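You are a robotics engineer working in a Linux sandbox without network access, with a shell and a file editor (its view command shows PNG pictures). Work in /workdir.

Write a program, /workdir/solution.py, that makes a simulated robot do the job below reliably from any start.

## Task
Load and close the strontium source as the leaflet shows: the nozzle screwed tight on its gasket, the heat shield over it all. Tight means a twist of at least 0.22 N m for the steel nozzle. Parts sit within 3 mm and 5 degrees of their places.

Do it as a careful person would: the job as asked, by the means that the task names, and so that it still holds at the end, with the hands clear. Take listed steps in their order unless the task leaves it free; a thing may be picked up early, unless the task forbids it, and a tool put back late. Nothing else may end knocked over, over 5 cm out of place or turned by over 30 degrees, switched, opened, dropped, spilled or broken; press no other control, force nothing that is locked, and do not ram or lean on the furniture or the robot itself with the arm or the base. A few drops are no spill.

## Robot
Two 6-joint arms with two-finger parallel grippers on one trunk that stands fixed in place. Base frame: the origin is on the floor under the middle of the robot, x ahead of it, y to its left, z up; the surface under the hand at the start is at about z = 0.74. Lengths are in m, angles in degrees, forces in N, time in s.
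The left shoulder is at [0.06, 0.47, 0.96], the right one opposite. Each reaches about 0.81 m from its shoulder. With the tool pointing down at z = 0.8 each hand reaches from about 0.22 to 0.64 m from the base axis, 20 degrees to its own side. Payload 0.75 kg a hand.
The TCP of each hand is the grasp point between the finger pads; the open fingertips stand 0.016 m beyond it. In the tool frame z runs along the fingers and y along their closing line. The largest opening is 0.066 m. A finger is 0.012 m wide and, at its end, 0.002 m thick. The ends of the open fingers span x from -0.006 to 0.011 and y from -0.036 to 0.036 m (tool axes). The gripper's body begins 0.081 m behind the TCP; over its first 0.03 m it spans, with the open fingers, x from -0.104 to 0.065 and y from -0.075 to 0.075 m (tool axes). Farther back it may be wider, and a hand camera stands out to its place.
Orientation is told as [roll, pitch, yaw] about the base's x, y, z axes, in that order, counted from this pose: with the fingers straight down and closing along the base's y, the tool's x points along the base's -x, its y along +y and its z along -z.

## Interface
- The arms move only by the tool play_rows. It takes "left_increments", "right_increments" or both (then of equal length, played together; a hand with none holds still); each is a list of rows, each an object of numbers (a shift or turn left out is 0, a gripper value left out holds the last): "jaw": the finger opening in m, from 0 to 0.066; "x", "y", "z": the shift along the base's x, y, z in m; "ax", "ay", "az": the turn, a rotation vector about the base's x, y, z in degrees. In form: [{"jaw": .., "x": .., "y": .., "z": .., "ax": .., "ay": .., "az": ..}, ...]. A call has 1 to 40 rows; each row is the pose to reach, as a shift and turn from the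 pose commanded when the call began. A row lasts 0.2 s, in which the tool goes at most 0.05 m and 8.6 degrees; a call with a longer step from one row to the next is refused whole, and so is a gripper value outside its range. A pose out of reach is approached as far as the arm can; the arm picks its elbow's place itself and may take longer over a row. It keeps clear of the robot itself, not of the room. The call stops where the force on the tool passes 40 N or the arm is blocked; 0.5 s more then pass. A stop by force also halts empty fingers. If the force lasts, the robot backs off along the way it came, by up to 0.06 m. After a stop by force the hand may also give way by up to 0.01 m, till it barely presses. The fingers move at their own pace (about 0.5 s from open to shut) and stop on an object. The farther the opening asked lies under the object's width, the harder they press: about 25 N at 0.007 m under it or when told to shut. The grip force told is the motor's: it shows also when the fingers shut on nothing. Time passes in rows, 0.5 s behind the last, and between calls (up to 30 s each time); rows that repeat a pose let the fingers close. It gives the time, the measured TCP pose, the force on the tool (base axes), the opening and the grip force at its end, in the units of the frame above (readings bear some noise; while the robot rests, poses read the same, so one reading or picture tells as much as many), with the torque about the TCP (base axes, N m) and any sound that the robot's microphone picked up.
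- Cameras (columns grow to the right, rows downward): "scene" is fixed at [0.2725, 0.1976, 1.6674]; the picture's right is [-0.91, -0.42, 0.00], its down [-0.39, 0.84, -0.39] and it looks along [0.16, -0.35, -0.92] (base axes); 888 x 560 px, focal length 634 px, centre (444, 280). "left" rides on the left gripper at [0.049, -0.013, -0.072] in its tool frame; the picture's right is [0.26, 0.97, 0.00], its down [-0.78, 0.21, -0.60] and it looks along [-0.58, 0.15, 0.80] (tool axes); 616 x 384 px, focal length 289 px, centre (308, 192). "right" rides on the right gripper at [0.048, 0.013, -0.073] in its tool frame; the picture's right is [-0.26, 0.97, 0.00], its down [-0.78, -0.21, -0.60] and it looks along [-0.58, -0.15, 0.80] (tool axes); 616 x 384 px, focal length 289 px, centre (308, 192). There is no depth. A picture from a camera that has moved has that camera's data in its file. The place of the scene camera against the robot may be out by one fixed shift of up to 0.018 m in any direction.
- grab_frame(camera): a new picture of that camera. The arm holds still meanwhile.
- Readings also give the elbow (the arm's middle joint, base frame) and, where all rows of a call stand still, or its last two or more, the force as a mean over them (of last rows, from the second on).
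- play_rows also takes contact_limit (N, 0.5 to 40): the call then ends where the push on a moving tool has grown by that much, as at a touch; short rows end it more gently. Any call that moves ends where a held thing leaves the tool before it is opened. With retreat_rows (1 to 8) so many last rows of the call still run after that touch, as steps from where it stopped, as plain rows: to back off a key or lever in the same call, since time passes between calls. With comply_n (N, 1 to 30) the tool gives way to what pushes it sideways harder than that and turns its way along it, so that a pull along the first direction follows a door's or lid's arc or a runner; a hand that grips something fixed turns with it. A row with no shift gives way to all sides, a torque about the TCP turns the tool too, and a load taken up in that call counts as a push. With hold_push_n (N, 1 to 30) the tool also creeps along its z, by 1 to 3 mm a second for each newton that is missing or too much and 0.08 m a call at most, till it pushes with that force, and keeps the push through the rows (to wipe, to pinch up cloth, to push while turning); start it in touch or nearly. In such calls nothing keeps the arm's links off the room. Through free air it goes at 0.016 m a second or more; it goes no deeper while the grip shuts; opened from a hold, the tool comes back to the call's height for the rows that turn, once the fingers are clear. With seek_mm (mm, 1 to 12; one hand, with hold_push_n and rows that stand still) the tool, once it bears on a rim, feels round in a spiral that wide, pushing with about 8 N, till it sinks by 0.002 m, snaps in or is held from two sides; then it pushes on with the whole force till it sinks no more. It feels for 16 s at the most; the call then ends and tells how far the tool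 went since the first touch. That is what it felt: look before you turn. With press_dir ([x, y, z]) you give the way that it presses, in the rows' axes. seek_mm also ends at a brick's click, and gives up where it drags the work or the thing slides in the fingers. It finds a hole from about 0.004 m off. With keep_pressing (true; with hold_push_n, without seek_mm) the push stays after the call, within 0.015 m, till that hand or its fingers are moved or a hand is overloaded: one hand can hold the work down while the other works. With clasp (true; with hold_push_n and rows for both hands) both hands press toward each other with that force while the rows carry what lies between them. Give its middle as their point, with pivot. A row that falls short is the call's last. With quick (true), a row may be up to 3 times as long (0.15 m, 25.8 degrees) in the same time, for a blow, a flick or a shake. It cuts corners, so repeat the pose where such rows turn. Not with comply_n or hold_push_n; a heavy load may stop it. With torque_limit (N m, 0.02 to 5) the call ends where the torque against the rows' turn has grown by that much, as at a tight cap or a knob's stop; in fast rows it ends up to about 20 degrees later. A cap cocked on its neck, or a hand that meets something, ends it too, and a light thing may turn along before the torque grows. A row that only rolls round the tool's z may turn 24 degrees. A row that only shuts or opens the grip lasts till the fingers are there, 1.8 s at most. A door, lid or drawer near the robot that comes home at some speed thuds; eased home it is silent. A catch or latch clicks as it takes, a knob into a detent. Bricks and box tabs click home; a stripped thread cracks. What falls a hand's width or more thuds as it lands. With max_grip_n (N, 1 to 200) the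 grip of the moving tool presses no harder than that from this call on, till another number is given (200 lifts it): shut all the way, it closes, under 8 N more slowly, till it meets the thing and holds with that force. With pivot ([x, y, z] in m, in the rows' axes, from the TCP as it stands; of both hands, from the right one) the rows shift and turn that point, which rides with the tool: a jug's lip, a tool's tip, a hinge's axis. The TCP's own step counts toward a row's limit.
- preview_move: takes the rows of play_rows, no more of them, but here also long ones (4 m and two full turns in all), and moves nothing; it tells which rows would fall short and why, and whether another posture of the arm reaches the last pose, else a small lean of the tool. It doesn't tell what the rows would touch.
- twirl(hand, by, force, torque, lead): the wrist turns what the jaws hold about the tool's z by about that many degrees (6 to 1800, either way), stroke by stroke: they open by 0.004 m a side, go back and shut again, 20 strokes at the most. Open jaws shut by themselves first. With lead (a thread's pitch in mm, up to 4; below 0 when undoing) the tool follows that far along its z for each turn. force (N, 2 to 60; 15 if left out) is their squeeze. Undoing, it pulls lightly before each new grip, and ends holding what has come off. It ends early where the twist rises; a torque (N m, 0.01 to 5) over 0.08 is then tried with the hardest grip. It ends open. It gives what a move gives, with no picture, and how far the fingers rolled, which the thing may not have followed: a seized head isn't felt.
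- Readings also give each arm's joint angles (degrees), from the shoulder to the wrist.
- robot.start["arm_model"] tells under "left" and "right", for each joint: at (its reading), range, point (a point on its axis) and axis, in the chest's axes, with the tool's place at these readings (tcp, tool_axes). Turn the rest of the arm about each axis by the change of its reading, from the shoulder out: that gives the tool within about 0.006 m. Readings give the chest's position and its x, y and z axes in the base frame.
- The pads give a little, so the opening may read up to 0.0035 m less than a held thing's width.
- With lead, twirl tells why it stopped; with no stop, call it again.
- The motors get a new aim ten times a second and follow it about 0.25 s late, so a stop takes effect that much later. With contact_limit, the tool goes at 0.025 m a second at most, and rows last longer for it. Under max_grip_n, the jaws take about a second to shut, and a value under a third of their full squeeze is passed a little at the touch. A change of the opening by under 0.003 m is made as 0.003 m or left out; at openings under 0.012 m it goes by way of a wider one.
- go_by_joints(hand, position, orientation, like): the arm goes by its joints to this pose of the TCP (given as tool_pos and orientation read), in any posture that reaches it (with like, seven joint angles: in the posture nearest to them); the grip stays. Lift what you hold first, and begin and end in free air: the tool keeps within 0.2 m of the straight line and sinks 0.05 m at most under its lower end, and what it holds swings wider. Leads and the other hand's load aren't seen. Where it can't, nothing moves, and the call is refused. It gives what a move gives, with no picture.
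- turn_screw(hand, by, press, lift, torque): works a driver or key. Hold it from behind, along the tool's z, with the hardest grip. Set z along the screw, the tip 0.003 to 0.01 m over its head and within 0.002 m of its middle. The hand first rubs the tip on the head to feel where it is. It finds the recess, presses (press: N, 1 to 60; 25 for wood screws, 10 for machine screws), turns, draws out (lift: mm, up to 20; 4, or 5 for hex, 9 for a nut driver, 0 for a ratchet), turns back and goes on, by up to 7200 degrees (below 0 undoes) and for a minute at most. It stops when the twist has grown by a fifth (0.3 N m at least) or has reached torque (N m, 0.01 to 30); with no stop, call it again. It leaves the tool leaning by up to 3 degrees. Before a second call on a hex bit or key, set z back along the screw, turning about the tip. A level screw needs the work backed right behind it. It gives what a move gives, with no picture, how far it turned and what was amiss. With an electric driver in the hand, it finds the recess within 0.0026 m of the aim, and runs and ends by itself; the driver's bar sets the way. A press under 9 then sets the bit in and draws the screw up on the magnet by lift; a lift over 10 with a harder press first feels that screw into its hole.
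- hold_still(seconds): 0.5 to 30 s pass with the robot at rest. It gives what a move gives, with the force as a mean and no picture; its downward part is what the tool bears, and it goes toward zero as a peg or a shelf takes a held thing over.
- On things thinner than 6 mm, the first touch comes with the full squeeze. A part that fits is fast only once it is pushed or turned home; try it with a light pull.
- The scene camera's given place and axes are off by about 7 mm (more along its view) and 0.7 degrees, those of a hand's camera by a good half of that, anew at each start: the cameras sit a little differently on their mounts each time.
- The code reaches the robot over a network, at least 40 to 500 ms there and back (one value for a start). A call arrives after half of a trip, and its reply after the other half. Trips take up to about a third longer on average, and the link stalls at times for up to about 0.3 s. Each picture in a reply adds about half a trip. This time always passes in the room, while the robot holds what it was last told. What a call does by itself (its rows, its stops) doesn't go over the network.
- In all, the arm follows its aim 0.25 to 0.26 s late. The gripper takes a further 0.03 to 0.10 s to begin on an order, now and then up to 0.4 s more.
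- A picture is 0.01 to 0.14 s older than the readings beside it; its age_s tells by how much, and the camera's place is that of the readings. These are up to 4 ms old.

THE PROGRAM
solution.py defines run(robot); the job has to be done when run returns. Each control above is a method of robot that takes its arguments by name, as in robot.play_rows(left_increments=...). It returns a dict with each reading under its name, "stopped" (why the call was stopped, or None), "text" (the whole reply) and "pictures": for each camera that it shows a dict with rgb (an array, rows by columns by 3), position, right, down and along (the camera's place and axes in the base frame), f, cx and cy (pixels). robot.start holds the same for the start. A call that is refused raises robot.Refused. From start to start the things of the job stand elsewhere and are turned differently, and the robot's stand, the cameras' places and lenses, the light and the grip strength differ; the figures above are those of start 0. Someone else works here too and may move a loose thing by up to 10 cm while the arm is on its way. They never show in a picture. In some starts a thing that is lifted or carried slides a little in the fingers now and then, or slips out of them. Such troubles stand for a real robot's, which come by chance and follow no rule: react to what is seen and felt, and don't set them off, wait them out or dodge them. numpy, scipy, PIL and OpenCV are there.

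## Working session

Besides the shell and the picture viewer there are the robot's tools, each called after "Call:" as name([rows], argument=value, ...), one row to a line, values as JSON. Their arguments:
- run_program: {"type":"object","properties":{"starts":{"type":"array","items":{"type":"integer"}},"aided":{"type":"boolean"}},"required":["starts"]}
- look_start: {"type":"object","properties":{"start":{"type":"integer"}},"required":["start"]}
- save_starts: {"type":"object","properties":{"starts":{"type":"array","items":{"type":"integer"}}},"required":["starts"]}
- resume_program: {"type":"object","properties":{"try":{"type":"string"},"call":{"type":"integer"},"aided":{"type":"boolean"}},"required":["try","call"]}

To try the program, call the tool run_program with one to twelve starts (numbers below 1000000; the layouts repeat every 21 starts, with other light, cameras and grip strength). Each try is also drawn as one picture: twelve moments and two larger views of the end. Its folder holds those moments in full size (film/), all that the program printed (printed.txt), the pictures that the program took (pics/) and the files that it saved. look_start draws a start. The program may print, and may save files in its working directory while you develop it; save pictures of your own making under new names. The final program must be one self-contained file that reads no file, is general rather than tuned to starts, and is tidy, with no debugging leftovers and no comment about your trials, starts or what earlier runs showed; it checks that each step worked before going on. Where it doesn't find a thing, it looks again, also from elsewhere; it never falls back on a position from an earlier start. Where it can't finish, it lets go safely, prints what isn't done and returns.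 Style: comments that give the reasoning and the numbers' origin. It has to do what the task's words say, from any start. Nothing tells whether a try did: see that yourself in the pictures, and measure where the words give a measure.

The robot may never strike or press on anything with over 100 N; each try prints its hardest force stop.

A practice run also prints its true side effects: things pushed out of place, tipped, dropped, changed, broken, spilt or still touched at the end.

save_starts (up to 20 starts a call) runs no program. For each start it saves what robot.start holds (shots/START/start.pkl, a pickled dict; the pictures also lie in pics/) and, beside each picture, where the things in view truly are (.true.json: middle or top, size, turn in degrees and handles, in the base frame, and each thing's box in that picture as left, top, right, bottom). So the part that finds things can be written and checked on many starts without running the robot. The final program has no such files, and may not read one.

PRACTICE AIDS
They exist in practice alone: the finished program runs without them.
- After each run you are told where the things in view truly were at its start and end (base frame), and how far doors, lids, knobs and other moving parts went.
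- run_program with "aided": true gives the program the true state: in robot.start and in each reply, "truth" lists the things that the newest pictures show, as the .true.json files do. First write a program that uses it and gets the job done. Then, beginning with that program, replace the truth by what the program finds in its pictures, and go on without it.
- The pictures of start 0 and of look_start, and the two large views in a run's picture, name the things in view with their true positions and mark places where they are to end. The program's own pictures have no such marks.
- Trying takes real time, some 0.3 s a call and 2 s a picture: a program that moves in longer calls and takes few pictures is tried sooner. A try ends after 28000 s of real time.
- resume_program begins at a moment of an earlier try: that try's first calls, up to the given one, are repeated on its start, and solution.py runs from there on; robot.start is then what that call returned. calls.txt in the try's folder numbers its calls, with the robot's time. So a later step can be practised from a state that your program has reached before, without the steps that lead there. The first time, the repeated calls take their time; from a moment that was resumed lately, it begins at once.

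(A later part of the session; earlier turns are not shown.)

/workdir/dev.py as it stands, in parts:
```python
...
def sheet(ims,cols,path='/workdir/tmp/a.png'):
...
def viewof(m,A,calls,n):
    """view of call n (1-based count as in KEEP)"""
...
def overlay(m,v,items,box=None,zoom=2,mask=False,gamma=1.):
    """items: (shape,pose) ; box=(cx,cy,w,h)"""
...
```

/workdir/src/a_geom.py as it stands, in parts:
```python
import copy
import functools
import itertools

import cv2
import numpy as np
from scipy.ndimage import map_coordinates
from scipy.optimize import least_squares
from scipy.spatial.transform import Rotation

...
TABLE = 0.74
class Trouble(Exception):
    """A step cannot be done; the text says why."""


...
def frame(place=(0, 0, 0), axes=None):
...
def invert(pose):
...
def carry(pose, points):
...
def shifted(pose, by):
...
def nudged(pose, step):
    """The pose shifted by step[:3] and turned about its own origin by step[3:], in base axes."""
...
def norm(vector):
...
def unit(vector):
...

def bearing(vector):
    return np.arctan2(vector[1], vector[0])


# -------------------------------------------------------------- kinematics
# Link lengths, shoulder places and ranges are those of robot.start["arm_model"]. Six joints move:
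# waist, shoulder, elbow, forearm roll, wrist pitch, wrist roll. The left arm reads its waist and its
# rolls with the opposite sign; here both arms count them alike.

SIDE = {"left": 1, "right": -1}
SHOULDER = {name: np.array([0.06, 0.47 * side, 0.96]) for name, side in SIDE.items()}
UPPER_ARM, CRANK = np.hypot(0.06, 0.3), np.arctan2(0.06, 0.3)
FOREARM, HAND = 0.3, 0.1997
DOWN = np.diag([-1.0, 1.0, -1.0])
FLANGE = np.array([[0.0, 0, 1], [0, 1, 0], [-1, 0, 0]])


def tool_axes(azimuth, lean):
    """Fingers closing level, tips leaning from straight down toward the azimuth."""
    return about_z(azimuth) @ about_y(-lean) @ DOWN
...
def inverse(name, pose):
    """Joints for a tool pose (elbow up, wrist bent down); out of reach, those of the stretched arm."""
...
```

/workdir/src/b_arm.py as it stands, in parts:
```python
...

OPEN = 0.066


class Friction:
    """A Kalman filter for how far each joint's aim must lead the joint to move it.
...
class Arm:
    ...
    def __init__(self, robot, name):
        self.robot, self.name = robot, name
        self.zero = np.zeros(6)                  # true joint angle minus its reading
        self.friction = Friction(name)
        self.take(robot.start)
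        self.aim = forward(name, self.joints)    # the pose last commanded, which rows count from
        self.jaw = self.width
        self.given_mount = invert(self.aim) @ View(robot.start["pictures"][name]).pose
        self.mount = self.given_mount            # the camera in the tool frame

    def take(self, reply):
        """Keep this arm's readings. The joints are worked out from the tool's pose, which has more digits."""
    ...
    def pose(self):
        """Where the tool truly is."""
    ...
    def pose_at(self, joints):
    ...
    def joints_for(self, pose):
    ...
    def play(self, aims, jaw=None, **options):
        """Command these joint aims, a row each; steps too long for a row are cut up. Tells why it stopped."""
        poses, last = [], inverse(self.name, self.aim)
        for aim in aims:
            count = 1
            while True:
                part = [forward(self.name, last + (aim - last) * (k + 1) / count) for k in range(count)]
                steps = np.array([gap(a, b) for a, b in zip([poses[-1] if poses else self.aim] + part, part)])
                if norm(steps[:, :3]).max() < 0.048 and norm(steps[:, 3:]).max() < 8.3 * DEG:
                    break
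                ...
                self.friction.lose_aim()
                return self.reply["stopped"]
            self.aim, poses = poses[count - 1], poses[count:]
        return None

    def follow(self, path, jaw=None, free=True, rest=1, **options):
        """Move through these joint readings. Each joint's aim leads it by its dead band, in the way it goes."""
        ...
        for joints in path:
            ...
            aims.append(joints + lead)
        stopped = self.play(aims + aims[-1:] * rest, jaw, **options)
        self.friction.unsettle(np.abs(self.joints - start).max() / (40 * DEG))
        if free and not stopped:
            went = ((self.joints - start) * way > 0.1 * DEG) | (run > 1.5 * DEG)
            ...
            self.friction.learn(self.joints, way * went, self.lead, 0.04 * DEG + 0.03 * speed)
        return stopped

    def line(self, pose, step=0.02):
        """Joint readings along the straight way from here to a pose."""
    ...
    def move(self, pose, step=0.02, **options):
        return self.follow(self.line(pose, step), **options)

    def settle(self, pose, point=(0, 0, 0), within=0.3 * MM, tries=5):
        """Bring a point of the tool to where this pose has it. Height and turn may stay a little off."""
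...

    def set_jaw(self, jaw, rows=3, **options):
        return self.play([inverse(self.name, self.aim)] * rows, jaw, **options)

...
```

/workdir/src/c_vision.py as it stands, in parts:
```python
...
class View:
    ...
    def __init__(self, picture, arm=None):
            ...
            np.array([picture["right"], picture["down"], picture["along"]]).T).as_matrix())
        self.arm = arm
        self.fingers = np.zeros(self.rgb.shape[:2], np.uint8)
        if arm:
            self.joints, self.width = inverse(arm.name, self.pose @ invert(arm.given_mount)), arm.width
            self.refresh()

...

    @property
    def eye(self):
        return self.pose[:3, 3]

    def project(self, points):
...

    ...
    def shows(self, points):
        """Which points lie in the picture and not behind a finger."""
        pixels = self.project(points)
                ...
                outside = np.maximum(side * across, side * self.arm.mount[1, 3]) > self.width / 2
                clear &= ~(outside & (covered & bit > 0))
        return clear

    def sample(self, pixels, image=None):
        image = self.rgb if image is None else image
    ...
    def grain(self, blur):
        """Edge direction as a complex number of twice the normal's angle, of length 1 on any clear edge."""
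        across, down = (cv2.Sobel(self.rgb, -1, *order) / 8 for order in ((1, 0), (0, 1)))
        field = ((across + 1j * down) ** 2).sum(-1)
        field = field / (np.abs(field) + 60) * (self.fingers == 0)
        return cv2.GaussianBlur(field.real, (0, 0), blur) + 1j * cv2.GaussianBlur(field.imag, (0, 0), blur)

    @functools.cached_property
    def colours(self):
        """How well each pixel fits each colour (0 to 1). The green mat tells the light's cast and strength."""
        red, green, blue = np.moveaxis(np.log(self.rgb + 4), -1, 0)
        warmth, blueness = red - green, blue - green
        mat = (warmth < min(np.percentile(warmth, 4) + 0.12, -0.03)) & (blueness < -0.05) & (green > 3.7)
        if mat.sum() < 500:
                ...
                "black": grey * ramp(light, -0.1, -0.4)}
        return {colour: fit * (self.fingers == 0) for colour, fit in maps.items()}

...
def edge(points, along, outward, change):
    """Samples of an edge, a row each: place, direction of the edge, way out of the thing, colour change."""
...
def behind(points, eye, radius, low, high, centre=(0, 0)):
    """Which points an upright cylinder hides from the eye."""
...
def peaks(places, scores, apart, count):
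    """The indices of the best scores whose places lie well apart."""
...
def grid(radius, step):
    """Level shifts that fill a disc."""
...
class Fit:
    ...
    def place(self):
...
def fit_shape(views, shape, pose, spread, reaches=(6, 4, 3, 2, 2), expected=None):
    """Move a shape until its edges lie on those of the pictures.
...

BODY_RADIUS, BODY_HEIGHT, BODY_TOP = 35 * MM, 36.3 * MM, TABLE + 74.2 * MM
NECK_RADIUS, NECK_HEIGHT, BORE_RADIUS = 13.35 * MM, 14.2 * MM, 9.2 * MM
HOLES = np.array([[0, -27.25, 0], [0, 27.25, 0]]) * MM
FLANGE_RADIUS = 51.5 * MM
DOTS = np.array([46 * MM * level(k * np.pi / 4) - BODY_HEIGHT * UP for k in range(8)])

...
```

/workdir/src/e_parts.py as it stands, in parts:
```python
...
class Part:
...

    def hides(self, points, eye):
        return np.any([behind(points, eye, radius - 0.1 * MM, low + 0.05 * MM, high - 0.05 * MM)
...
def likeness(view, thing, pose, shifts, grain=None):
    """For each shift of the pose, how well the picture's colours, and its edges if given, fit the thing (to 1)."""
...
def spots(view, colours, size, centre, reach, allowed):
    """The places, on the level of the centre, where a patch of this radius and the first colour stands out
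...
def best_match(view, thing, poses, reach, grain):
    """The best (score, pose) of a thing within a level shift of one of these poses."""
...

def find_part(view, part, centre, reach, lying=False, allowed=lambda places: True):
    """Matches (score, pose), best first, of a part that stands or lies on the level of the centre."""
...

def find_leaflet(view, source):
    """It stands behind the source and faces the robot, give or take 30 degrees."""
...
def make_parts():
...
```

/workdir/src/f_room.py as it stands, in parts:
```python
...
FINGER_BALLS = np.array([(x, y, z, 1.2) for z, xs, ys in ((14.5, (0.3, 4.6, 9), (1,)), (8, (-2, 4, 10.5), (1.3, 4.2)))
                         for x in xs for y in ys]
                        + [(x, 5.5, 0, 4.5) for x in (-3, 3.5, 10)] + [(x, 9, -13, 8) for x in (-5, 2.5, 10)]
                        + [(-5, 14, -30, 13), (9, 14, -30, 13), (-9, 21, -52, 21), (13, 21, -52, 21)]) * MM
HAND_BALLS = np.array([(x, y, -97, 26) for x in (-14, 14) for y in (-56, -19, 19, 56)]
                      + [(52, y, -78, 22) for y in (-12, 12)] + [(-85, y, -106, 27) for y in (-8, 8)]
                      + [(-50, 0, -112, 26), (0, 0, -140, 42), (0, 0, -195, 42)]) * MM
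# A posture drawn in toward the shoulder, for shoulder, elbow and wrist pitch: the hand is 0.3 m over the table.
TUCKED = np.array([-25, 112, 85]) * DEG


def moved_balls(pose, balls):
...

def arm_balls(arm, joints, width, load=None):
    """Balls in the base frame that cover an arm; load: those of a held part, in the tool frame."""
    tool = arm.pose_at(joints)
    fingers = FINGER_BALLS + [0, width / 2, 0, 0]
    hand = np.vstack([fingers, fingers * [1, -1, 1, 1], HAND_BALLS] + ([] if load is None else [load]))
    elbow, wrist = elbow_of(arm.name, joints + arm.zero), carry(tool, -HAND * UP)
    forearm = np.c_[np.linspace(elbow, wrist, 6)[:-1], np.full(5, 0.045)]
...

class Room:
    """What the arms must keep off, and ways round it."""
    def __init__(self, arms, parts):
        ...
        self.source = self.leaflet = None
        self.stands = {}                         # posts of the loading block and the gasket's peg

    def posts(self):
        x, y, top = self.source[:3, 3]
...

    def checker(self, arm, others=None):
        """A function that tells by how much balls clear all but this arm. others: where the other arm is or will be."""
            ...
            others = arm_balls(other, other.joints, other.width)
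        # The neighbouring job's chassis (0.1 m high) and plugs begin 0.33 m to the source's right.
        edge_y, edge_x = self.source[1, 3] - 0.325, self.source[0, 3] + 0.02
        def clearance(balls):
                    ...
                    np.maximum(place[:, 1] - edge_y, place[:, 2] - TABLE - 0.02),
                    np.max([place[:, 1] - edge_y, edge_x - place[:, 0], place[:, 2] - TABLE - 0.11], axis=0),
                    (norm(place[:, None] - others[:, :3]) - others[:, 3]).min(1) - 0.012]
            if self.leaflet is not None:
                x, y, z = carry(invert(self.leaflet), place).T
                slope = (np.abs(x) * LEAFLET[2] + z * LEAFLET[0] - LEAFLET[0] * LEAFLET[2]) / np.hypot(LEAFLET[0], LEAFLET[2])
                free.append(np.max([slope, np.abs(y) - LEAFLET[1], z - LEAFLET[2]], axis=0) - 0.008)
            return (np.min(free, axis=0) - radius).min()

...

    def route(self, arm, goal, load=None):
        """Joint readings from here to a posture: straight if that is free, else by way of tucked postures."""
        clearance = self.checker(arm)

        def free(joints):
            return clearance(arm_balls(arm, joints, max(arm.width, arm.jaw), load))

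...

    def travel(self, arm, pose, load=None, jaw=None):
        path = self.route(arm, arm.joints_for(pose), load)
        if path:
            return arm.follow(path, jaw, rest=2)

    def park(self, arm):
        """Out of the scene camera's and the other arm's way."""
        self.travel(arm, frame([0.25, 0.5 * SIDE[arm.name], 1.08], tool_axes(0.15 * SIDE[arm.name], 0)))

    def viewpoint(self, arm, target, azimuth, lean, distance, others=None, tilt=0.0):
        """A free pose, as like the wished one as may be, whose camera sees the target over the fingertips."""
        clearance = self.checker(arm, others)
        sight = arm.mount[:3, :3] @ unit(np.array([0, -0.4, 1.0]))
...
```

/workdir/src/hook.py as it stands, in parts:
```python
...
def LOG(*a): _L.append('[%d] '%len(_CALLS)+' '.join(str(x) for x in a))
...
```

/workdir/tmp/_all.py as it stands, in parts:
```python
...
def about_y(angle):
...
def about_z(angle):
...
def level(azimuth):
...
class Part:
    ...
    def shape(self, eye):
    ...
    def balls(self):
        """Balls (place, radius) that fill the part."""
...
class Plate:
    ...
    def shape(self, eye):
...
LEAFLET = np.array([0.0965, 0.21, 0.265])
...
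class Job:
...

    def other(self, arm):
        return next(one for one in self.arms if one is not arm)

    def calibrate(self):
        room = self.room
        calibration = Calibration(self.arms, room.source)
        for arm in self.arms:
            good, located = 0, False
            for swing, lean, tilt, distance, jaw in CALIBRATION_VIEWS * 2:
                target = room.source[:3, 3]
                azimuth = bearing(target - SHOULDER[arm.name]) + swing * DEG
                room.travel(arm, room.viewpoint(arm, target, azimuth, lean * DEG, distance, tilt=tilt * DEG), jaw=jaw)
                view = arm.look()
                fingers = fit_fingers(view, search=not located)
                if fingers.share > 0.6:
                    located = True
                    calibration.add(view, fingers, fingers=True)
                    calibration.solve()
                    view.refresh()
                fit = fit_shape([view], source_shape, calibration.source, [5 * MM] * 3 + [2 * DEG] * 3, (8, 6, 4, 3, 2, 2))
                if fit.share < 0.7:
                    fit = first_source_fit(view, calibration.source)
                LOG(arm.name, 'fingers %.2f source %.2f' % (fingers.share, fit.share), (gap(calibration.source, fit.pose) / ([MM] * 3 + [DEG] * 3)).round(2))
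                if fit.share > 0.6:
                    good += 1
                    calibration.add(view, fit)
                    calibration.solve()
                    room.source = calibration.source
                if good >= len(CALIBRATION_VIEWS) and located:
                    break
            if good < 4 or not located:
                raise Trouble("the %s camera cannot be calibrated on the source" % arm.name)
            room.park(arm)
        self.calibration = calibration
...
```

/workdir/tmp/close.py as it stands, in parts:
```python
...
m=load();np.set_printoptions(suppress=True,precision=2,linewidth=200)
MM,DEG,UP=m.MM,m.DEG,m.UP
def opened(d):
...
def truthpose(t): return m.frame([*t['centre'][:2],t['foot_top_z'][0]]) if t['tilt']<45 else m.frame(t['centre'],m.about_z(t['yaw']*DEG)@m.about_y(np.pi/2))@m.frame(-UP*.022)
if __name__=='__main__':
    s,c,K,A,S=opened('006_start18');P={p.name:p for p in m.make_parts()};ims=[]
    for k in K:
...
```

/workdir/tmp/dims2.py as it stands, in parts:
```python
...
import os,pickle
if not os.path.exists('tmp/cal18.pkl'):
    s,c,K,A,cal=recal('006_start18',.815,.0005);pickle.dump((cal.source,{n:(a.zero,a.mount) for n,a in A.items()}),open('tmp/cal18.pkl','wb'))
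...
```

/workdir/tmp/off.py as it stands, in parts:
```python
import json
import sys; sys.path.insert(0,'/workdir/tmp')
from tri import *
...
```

```bash
cd /workdir; python3 - <<'E'
s=open('src/c_vision.py').read()
s=s.replace('''        self.arm = arm
        self.fingers = np.zeros''','''        self.arm = arm
        self.screens = []                        # functions that tell which points other things hide from an eye
        self.fingers = np.zeros''')
s=s.replace('''    @property
    def eye(self):''','''    def moved(self, motion):
        """The same picture with its camera's pose corrected."""
        view = copy.copy(self)
        view.pose = motion @ self.pose
        if self.arm:
            view.tool = motion @ self.tool
        return view

    @property
    def eye(self):''')
s=s.replace('''        """Which points lie in the picture and not behind a finger."""''','''        """Which points lie in the picture and not behind a finger or a screen."""''')
s=s.replace('''                clear &= ~(outside & (covered & bit > 0))
        return clear''','''                clear &= ~(outside & (covered & bit > 0))
        for hides in self.screens:
            clear &= ~hides(points, self.eye)
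        return clear''')
s=s.replace('''        self.fingers = np.zeros(self.rgb.shape[:2], np.uint8)
        if arm:''','''        self.fingers = np.zeros(self.rgb.shape[:2], np.uint8)
        self.maps = {}                           # colours and grain, worked out once for all copies of the view
        if arm:''')
s=s.replace('''        across, down = (cv2.Sobel(self.rgb, -1, *order) / 8 for order in ((1, 0), (0, 1)))
        field = ((across + 1j * down) ** 2).sum(-1)
        field = field / (np.abs(field) + 60) * (self.fingers == 0)
        return cv2.GaussianBlur(field.real, (0, 0), blur) + 1j * cv2.GaussianBlur(field.imag, (0, 0), blur)

    @functools.cached_property
    def colours(self):
        """How well each pixel fits each colour (0 to 1). The green mat tells the light's cast and strength."""
''','''        across, down = (cv2.Sobel(self.rgb, -1, *order) / 8 for order in ((1, 0), (0, 1)))
        field = ((across + 1j * down) ** 2).sum(-1)
        field = field / (np.abs(field) + 60) * (self.fingers == 0)
        return cv2.GaussianBlur(field.real, (0, 0), blur) + 1j * cv2.GaussianBlur(field.imag, (0, 0), blur)

    @property
    def colours(self):
        """How well each pixel fits each colour (0 to 1). The green mat tells the light's cast and strength."""
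        if self.maps:
            return self.maps
''')
s=s.replace("# colours and grain, worked out once for all copies of the view","# the colours, worked out once for all copies of the view")
s=s.replace('''        return {colour: fit * (self.fingers == 0) for colour, fit in maps.items()}''','''        self.maps.update({colour: fit * (self.fingers == 0) for colour, fit in maps.items()})
        return self.maps''')
s=s.replace("TABLE + 74.2 * MM","TABLE + 74 * MM")
open('src/c_vision.py','w').write(s)

s=open('src/a_geom.py').read()
s=s.replace("import functools\n","").replace("from scipy.optimize import least_squares\n","")
s=s.replace('''    """A step cannot be done; the text says why."""
''','''    """A step has gone wrong; the text says how."""
''')
s=s.replace('''def bearing(vector):
    return np.arctan2(vector[1], vector[0])
''','''def bearing(vector):
    return np.arctan2(vector[1], vector[0])


def tilt_of(pose):
    return np.arccos(np.clip(pose[2, 2], -1, 1))


def righted(pose):
    """The pose turned upright by the shortest way."""
    return nudged(pose, np.r_[0, 0, 0, unit(np.cross(pose[:3, 2], UP)) * tilt_of(pose)])


def spread_about(pose, pivot, sigmas):
    """The covariance of a nudge of the pose, from sigmas of shifts along and turns about a pivot frame's axes."""
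    axes = pivot[:3, :3]
    effect = np.block([[axes, np.cross(axes.T, pose[:3, 3] - pivot[:3, 3]).T], [np.zeros((3, 3)), axes]]) * sigmas
    return effect @ effect.T
''')
open('src/a_geom.py','w').write(s)

s=open('src/b_arm.py').read()
a=s.index("    def settle(");b=s.index("    def set_jaw(")
s=s[:a]+'''    def arrive(self, pose, run_up, point, within, tries=4):
        """Come to a pose from run_up away, until a point of the tool lands on its line. Gives the miss.

        From rest the joints stick and then jump, so small corrections fail. Instead the same run-up is
        repeated, with the leads changed by what was missed.
        """
        goal = self.joints_for(pose)
        way = goal - self.joints_for(shifted(pose, run_up))
        start = goal - np.where(way < 0, -1, 1) * np.maximum(np.abs(way), LEAST_RUN)
        for _ in range(tries):
            self.follow(list(np.linspace(self.joints, start, 3)[1:]))
            self.follow([start + (goal - start) * share for share in (0.2, 0.4, 0.6, 0.75, 0.87, 0.95, 1)], free=False, rest=2)
            self.friction.state[6:12] += 0.9 * (goal - self.joints)
            miss = carry(self.pose, point) - carry(pose, point)
            LOG('      arrive', (miss / MM).round(2), ((self.joints - goal) / DEG).round(2), (way / DEG).round(1))
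            miss = norm(np.cross(miss, unit(run_up)))
            if miss < within:
                break
        return miss

    def grip(self, force):
        self.set_jaw(0, max_grip_n=force)

'''+s[b:]
s=s.replace('''OPEN = 0.066
''','''OPEN = 0.066
# A joint has to run about this far to be rid of its sticking.
LEAST_RUN = np.array([0.3, 0.5, 0.4, 0.5, 0.6, 0.6]) * DEG
''')
s=s.replace('''        self.mount = self.given_mount            # the camera in the tool frame
''','''        self.mount = self.given_mount            # the camera in the tool frame
        self.part = self.hold = None             # the part in the fingers, and its pose in the tool frame
''')
s=s.replace('''a row each; steps too long for a row are cut up. Tells why it stopped."""''','''a row each; steps too long for a row are cut up."""''')
s=s.replace('''                return self.reply["stopped"]
            self.aim, poses = poses[count - 1], poses[count:]
        return None
''','''                LOG('STOP', self.reply["text"][:600])
                raise Trouble("the %s arm was stopped: %s" % (self.name, self.reply["stopped"]))
            self.aim, poses = poses[count - 1], poses[count:]
''')
s=s.replace("        stopped = self.play(aims + aims[-1:] * rest, jaw, **options)","        self.play(aims + aims[-1:] * rest, jaw, **options)")
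s=s.replace("        if free and not stopped:","        if free:")
s=s.replace("        return stopped\n","")
s=s.replace("        return self.follow(self.line(pose, step), **options)","        self.follow(self.line(pose, step), **options)")
s=s.replace('''    def set_jaw(self, jaw, rows=3, **options):
        return self.play([inverse(self.name, self.aim)] * rows, jaw, **options)''','''    def set_jaw(self, jaw, **options):
        self.play([inverse(self.name, self.aim)] * 2, jaw, **options)''')
open('src/b_arm.py','w').write(s)

s=open('src/f_room.py').read()
s=s.replace('''def arm_balls(arm, joints, width, load=None):
    """Balls in the base frame that cover an arm; load: those of a held part, in the tool frame."""
    tool = arm.pose_at(joints)
    fingers = FINGER_BALLS + [0, width / 2, 0, 0]
    hand = np.vstack([fingers, fingers * [1, -1, 1, 1], HAND_BALLS] + ([] if load is None else [load]))
''','''def arm_balls(arm, joints, width, loaded=False):
    """Balls in the base frame that cover an arm and, if loaded, what it holds."""
    tool = arm.pose_at(joints)
    fingers = FINGER_BALLS + [0, width / 2, 0, 0]
    load = [moved_balls(arm.hold, arm.part.balls())] if loaded and arm.part else []
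    hand = np.vstack([fingers, fingers * [1, -1, 1, 1], HAND_BALLS] + load)
''')
s=s.replace('''class Room:''','''def behind_balls(balls, points, eye):
    sight, offset = unit(eye - points), balls[:, :3] - points[:, None]
    along = np.maximum((offset * sight[:, None]).sum(-1), 0)
    return ((offset ** 2).sum(-1) - along ** 2 < balls[:, 3] ** 2).any(1)


def behind_part(part, pose, points, eye):
    return part.hides(carry(invert(pose), points), carry(invert(pose), eye))


def behind_posts(posts, points, eye):
    return np.any([behind(points, eye, radius, TABLE - 0.01, top, (x, y)) for x, y, radius, top in posts], axis=0)


class Room:''')
a=s.index("    def posts(self):");b=s.index("    def checker(")
s=s[:a]+'''    def other(self, arm):
        return next(one for one in self.arms if one is not arm)

    def source_posts(self):
        """Upright cylinders (x, y, radius, top): base plate, flange, body and neck."""
        x, y, top = self.source[:3, 3]
        return [[x, y, PLATE_RADIUS, TABLE + PLATE_HEIGHT], [x, y, FLANGE_RADIUS, top - BODY_HEIGHT + 2 * MM],
                [x, y, BODY_RADIUS, top], [x, y, NECK_RADIUS, top + NECK_HEIGHT]]

    def posts(self, but=None):
        posts = self.source_posts() + [post for stand in self.stands.values() for post in stand]
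        resting = [part for part in self.parts if part.pose is not None and part is not but]
        return np.array(posts + [post for part in resting for post in part.posts()])

    def over_leaflet(self, points):
        x, y, z = np.moveaxis(carry(invert(self.leaflet), points), -1, 0)
        slope = (np.abs(x) * LEAFLET[2] + z * LEAFLET[0] - LEAFLET[0] * LEAFLET[2]) / np.hypot(LEAFLET[0], LEAFLET[2])
        return np.max([slope, np.abs(y) - LEAFLET[1], z - LEAFLET[2]], axis=0)

    def behind_leaflet(self, points, eye):
        return (self.over_leaflet(points + unit(eye - points) * np.arange(0, 0.4, 0.02)[:, None, None]) < 0.005).any(0)

    def screened(self, view, but):
        """The view, knowing what all things but one (a part, or None for the source) hide in it."""
        view = copy.copy(view)
        poses = {part: part.pose for part in self.parts} | {arm.part: arm.pose @ arm.hold for arm in self.arms if arm.part}
        view.screens = [partial(behind_part, part, pose) for part, pose in poses.items() if part is not but and pose is not None]
        view.screens += [partial(behind_balls, arm_balls(arm, arm.joints, arm.width)) for arm in self.arms if arm is not view.arm]
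        if but is not None:
            view.screens.append(partial(behind_posts, self.source_posts()))
        return view

'''+s[b:]
a=s.index("    def checker(");b=s.index("        # The neighbouring job's")
s=s[:a]+'''    def checker(self, arm=None, but=None):
        """A function that tells by how much balls clear the things but one; for an arm's balls, the other arm too."""
        posts = self.posts(but)
        others = arm and arm_balls(self.other(arm), self.other(arm).joints, self.other(arm).width, loaded=True)
'''+s[b:]
s=s.replace('''place[:, 2] - TABLE - 0.11], axis=0),
                    (norm(place[:, None] - others[:, :3]) - others[:, 3]).min(1) - 0.012]
            if self.leaflet is not None:
                x, y, z = carry(invert(self.leaflet), place).T
                slope = (np.abs(x) * LEAFLET[2] + z * LEAFLET[0] - LEAFLET[0] * LEAFLET[2]) / np.hypot(LEAFLET[0], LEAFLET[2])
                free.append(np.max([slope, np.abs(y) - LEAFLET[1], z - LEAFLET[2]], axis=0) - 0.008)
''','''place[:, 2] - TABLE - 0.11], axis=0),
                    self.over_leaflet(place) - 0.008]
            if arm:
                free.append((norm(place[:, None] - others[:, :3]) - others[:, 3]).min(1) - 0.012)
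''')
s=s.replace("def route(self, arm, goal, load=None):","def route(self, arm, goal):").replace("max(arm.width, arm.jaw), load))","max(arm.width, arm.jaw), loaded=True))")
s=s.replace('''    def travel(self, arm, pose, load=None, jaw=None):
        path = self.route(arm, arm.joints_for(pose), load)
        if path:
            return arm.follow(path, jaw, rest=2)''','''    def travel(self, arm, pose, jaw=None):
        goal = arm.joints_for(pose)
        arm.follow(self.route(arm, goal) or [goal], jaw, rest=2)''')
s=s.replace('''        self.travel(arm, frame([0.25, 0.5 * SIDE[arm.name], 1.08], tool_axes(0.15 * SIDE[arm.name], 0)))
''','''        if norm(arm.pose[:3, 3] - PARKED[arm.name][:3, 3]) > 0.05:
            self.travel(arm, PARKED[arm.name])
''')
s=s.replace("distance, others=None, tilt=0.0):","distance, tilt=0.0):").replace("clearance = self.checker(arm, others)","clearance = self.checker(arm)")
s=s.replace('''TUCKED = np.array([-25, 112, 85]) * DEG
''','''TUCKED = np.array([-25, 112, 85]) * DEG
PARKED = {name: frame([0.25, 0.5 * side, 1.08], tool_axes(0.15 * side, 0)) for name, side in SIDE.items()}
''')
open('src/f_room.py','w').write(s)
s=open('src/a_geom.py').read()
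s=s.replace("import itertools\n","import itertools\nfrom functools import partial\n")
open('src/a_geom.py','w').write(s)
s=open('src/c_vision.py').read()
s=s.replace("FLANGE_RADIUS = 51.5 * MM\n","FLANGE_RADIUS, PLATE_RADIUS, PLATE_HEIGHT = 51.5 * MM, 80 * MM, 16 * MM\n")
open('src/c_vision.py','w').write(s)
E
cat > tmp/v1.py <<'E'
import sys; sys.path.insert(0,'/workdir/tmp')
from close import *
s,c,K,A,S=opened('006_start18');S,cal=pickle.load(open('tmp/cal18.pkl','rb'))
for h,a in A.items(): a.zero,a.mount=cal[h]
ims=[]
for n in (11,13,24,28):
    v=viewof(m,A,c,n);p=v.project(S[:3,3]-[0,0,.03])
    sq=np.array([[x,y,-.074+h] for h in (0,.008) for t in np.linspace(-1,1,15) for x,y in ((.057,t*.057),(-.057,t*.057),(t*.057,.057),(t*.057,-.057))])
    ims.append(overlay(m,v,[(lambda e:m.edge(sq,(1,0,0),(0,1,0),m.ANY),S)],(p[0],p[1],280,240),3))
sheet(ims,2)
E
python3 tmp/v1.py; cat tmp/surv.py
```

```text
import sys,json,time; sys.path.insert(0,'/workdir')
from dev import *
m=load();np.set_printoptions(suppress=True,precision=2,linewidth=200)
UP,MM=m.UP,m.MM;P=m.make_parts();R={}
for i in range(40):
    s=pickle.load(open(f'shots/{i}/start.pkl','rb'));v=m.View(s['pictures']['scene']);A=fakearms(m,s)
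    T=[t for t in json.load(open(f'shots/{i}/pics/000_scene.true.json'))['things'] if 'centre' in t]
    B=np.vstack([m.arm_balls(a,a.joints,.066) for a in A.values()]);bp=v.project(B[:,:3]);br=B[:,3]/m.norm(B[:,:3]-v.eye)*v.focal
    S,sc=m.source_from_above(v)
    if sc<.5: continue
    ls,Lf=m.find_leaflet(v,S);c=np.array([S[0,3],S[1,3],m.TABLE]);R.setdefault('leaf',[]).append((i,ls,0,0))
    def allowed(p):
        q=m.carry(m.invert(Lf),v.on_level(v.project(p),m.TABLE))
        return m.norm(p[:2]-c[:2])>.06 and -.22<p[0]-c[0]<.3 and -.33<p[1]-c[1]<.36 and not(q[0]>-.08 and abs(q[1])<.21)
    def vis(k,r):
        t=[np.array(t['centre']) for t in T if t['name'].endswith(k)];return t if t and all((m.norm(bp-v.project(x))-br).min()>r*.7+12 for x in t) else None
    t=vis('block',60)
    if t: bs,Bk=m.find_block(v,P[3],c,.42,allowed);R.setdefault('block',[]).append((i,bs,0,m.norm((vis('slug',-99)[0]-m.carry(Bk,m.SLUG_HOLE))[:2])))
    for p in (P[0],P[2],P[4],P[5],P[6]):
        k=p.name.split()[-1];t=vis(k,p.radius*1e3)
        if not t: continue
        M=m.find_part(v,p,c+UP*(.018 if k=='gasket' else 0),.42,k=='nozzle',allowed);n=len(t)
        far=[a for a,b in M if min(m.norm((x-m.carry(b,p.length/2*UP))[:2]) for x in t)>.04]
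        for a,b in M[:n]: R.setdefault(k,[]).append((i,a,max(far,default=0),min(m.norm((x-m.carry(b,p.length/2*UP))[:2]) for x in t)))
for k,r in R.items():
    r=np.array(r);print(k,len(r),'true',np.percentile(r[:,1],[0,10,50,100]),'false',np.percentile(r[:,2],[50,100]),'bad',r[r[:,3]>.035,0],'low',r[r[:,1].argsort()[:3],0])
```

View /workdir/tmp/a.png

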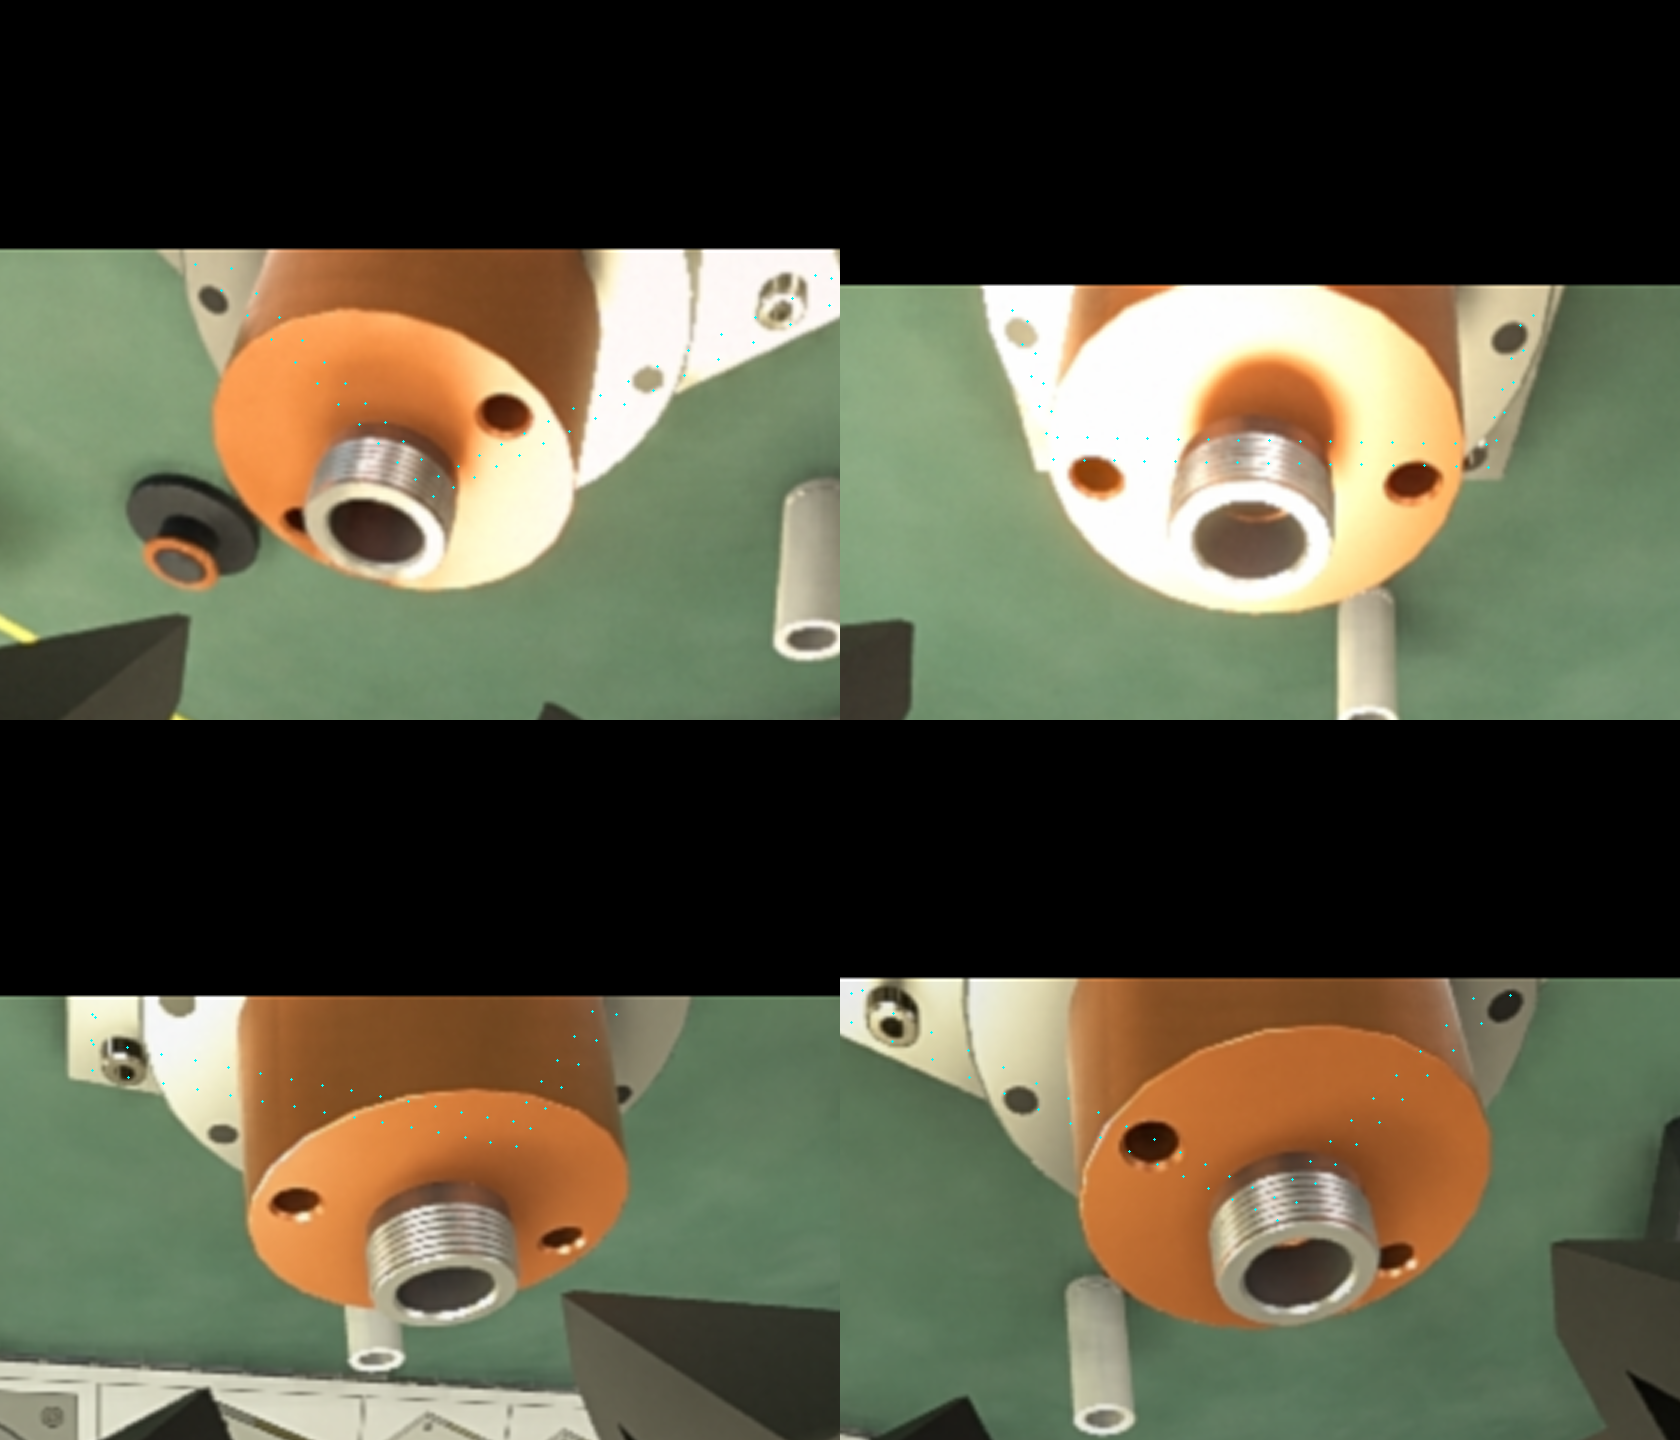

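```bash
cd /workdir; python3 - <<'E'
s=open('src/c_vision.py').read()
s=s.replace("51.5 * MM, 80 * MM, 16 * MM","51.5 * MM, 85 * MM, 16 * MM")
open('src/c_vision.py','w').write(s)
s=open('src/f_room.py').read()
s=s.replace('''            view.screens.append(partial(behind_posts, self.source_posts()))''','''            view.screens.append(partial(behind_posts, self.source_posts()[1:] + self.stands.get(but, [])))''')
s=s.replace("self.stands = {}                         # posts of the loading block and the gasket's peg","self.stands = {}                         # the posts of the slug's block and of the gasket's peg, by part")
open('src/f_room.py','w').write(s)
s=open('src/e_parts.py').read()
a=s.index("def find_part(");b=s.index("def find_leaflet(")
s=s[:a]+'''def find_part(view, part, centre, reach, lying, allowed):
    """Matches (score, pose) of a part that stands or lies on the level of the centre."""
    low, high, radius, colour = part.key
    attitudes = part.attitudes(lying)
    height = radius if lying else max(high - radius, (low + high) / 2)
    grain = view.grain(np.clip(0.08 * radius / norm(centre - view.eye) * view.focal, 1, 2.5))
    return [best_match(view, part, [shifted(pose, place - height * UP) for pose in attitudes], 0.5 * radius + 3 * MM, grain)
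            for place in spots(view, (colour, part.apart), radius, centre + height * UP, reach, allowed)]


def resting_spread(part, pose):
    """A part at rest may be anywhere on its level; one that lies may also be turned about the vertical."""
    lying = tilt_of(pose) > 45 * DEG
    return spread_about(pose, frame(part.middle(pose)), [5 * MM, 5 * MM, 1.2 * MM, 0.3 * DEG, 0.3 * DEG, (8 if lying else 0.1) * DEG])


def recognise(view, part, guess, reach):
    """The (score, fit) of a resting part in a close view, within a level shift of a guess."""
    middle, lying = part.middle(guess), tilt_of(guess) > 45 * DEG
    poses = [shifted(pose, middle - part.middle(pose)) for pose in part.attitudes(lying)]
    pixel = norm(middle - view.eye) / view.focal
    grain, shifts, found = view.grain(2.0), grid(reach, (5 if lying else 3) * pixel), []
    for pose in poses:
        scores = likeness(view, part, pose, shifts, grain)
        found += [(scores[index], shifted(pose, shifts[index])) for index in peaks(shifts, scores, 5 * MM, 3)]
    fits = [fit_shape([view], part.shape, pose, resting_spread(part, pose))
            for _, pose in sorted(found, key=lambda match: -match[0])[:5]]
    grain = view.grain(1.0)
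    return max(((likeness(view, part, fit.pose, np.zeros((1, 3)), grain)[0], fit) for fit in fits), key=lambda match: match[0])


'''+s[b:]
s=s.replace('''    def hides(self, points, eye):''','''    def middle(self, pose):
        """The middle of the stoutest section."""
        return carry(pose, (self.key[0] + self.key[1]) / 2 * UP)

    def attitudes(self, lying):
        """The poses in which it stands or lies at the origin."""
        if not lying:
            return [np.eye(4)]
        return [frame(self.radius * UP, about_z(angle) @ about_y(np.pi / 2)) @ frame(-self.middle(np.eye(4)))
                for angle in np.arange(0, 360, 15) * DEG]

    def hides(self, points, eye):''')
open('src/e_parts.py','w').write(s)
E
cat > tmp/rec.py <<'E'
import sys; sys.path.insert(0,'/workdir/tmp')
from close import *
s,c,K,A,S=opened('006_start18');S,cal=pickle.load(open('tmp/cal18.pkl','rb'))
for h,a in A.items(): a.zero,a.mount=cal[h]
P={p.name:p for p in m.make_parts()};rng=np.random.default_rng(0)
for k in K:
    if k['tag'] in P:
        v=viewof(m,A,c,k['call']);p=m.shifted(truthpose(k['extra']),[-.0065,0,0]);part=P[k['tag']]
        if k['tag']=='slug': v.screens=[m.partial(m.behind_posts,[[p[0,3],p[1,3],.021,.762]])]
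        t0=time.time();sc,f=m.recognise(v,part,m.shifted(p,np.r_[rng.uniform(-.012,.012,2),0]),.025);t0=time.time()-t0
        neg=[m.recognise(v,part,m.shifted(p,m.level(a)*(.04+part.radius)),.025) for a in (0,1.5,3,4.5)]
        print(k['tag'],k['call'],'%.2f share %.2f n %d'%(sc,f.share,f.count),(m.carry(f.pose,UP*.022)-m.carry(p,UP*.022))/MM,f.pose[:3,2],'t %.1f'%t0,'neg',[(round(a,2).item(),round(b.share,2).item()) for a,b in neg])
E
python3 tmp/rec.py
```

```text
second heater 31 0.66 share 0.81 n 72 [-0.92  1.19  0.34] [0. 0. 1.] t 0.1 neg [(-0.13, 0.07), (0.01, 0.0), (0.02, 0.0), (0.21, 0.38)]
second heater 33 0.42 share 0.82 n 76 [-1.3   1.27  0.67] [ 0. -0.  1.] t 0.1 neg [(-0.11, 0.09), (0.01, 0.0), (0.13, 0.2), (0.31, 0.55)]
second heater 36 0.67 share 0.76 n 75 [-0.57 -0.22 -0.28] [0. 0. 1.] t 0.1 neg [(0.01, 0.0), (0.21, 0.24), (-0.04, 0.17), (0.4, 0.47)]
crucible 38 0.86 share 0.90 n 88 [-1.51 -0.71  0.6 ] [0. 0. 1.] t 0.1 neg [(0.03, 0.14), (0.0, 0.0), (0.2, 0.2), (0.0, 0.0)]
crucible 40 0.74 share 0.87 n 98 [ 0.21 -0.67  0.2 ] [-0.  0.  1.] t 0.1 neg [(0.08, 0.21), (-0.04, 0.1), (0.04, 0.15), (0.0, 0.06)]
crucible 42 0.75 share 0.84 n 76 [-1.23  0.15  0.7 ] [0. 0. 1.] t 0.1 neg [(0.01, 0.18), (0.06, 0.15), (0.2, 0.28), (0.0, 0.0)]
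slug 44 0.50 share 0.40 n 30 [-15.16  -5.65  -0.94] [0. 0. 1.] t 0.1 neg [(0.07, 0.07), (0.09, 0.25), (0.21, 0.21), (0.18, 0.24)]
slug 46 0.48 share 0.79 n 42 [ 1.85  1.24 -0.26] [-0.  0.  1.] t 0.1 neg [(0.16, 0.34), (0.06, 0.25), (0.1, 0.3), (0.03, 0.13)]
slug 49 0.34 share 0.83 n 42 [ 1.7  -0.48 -0.1 ] [0. 0. 1.] t 0.1 neg [(0.08, 0.15), (0.2, 0.13), (0.17, 0.22), (0.18, 0.2)]
nozzle 51 0.59 share 0.60 n 147 [-1.09  4.16  2.31] [-0.05  1.   -0.  ] t 0.5 neg [(0.04, 0.13), (0.18, 0.23), (-0.06, 0.04), (0.15, 0.05)]
nozzle 53 0.47 share 0.65 n 134 [-0.89  2.31  1.46] [-0.05  1.   -0.  ] t 0.5 neg [(0.11, 0.24), (0.02, 0.17), (0.11, 0.18), (0.08, 0.22)]
nozzle 56 0.68 share 0.61 n 169 [-0.42  4.5   2.12] [-0.04  1.   -0.  ] t 0.4 neg [(0.1, 0.27), (0.23, 0.35), (0.16, 0.39), (0.29, 0.24)]
nozzle 58 0.48 share 0.56 n 117 [-0.32 -4.01  1.64] [ 0.06 -1.   -0.  ] t 0.4 neg [(0.09, 0.07), (0.1, 0.33), (0.01, 0.04), (0.13, 0.07)]
gasket 108 0.74 share 0.68 n 78 [-0.4  -0.23  1.47] [-0. -0.  1.] t 0.1 neg [(0.02, 0.06), (0.05, 0.21), (0.0, 0.0), (0.09, 0.0)]
gasket 110 0.91 share 0.74 n 78 [ 0.11  0.38 -0.38] [ 0. -0.  1.] t 0.1 neg [(0.03, 0.03), (0.06, 0.24), (0.03, 0.02), (0.0, 0.0)]
gasket 112 0.90 share 0.66 n 79 [0.08 1.23 0.33] [0. 0. 1.] t 0.1 neg [(0.01, 0.0), (0.05, 0.07), (0.0, 0.0), (0.01, 0.0)]
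shield 114 0.69 share 0.81 n 184 [-0.1  -0.37  0.4 ] [0. 0. 1.] t 0.1 neg [(-0.04, 0.15), (0.01, 0.22), (0.02, 0.0), (0.0, 0.09)]
shield 116 0.51 share 0.89 n 178 [-0.37  0.07 -0.76] [ 0. -0.  1.] t 0.1 neg [(-0.02, 0.22), (-0.11, 0.26), (0.05, 0.21), (0.1, 0.22)]
shield 118 0.59 share 0.93 n 177 [0.46 1.32 0.48] [-0. -0.  1.] t 0.1 neg [(-0.15, 0.24), (0.02, 0.21), (0.05, 0.18), (-0.03, 0.22)]
```

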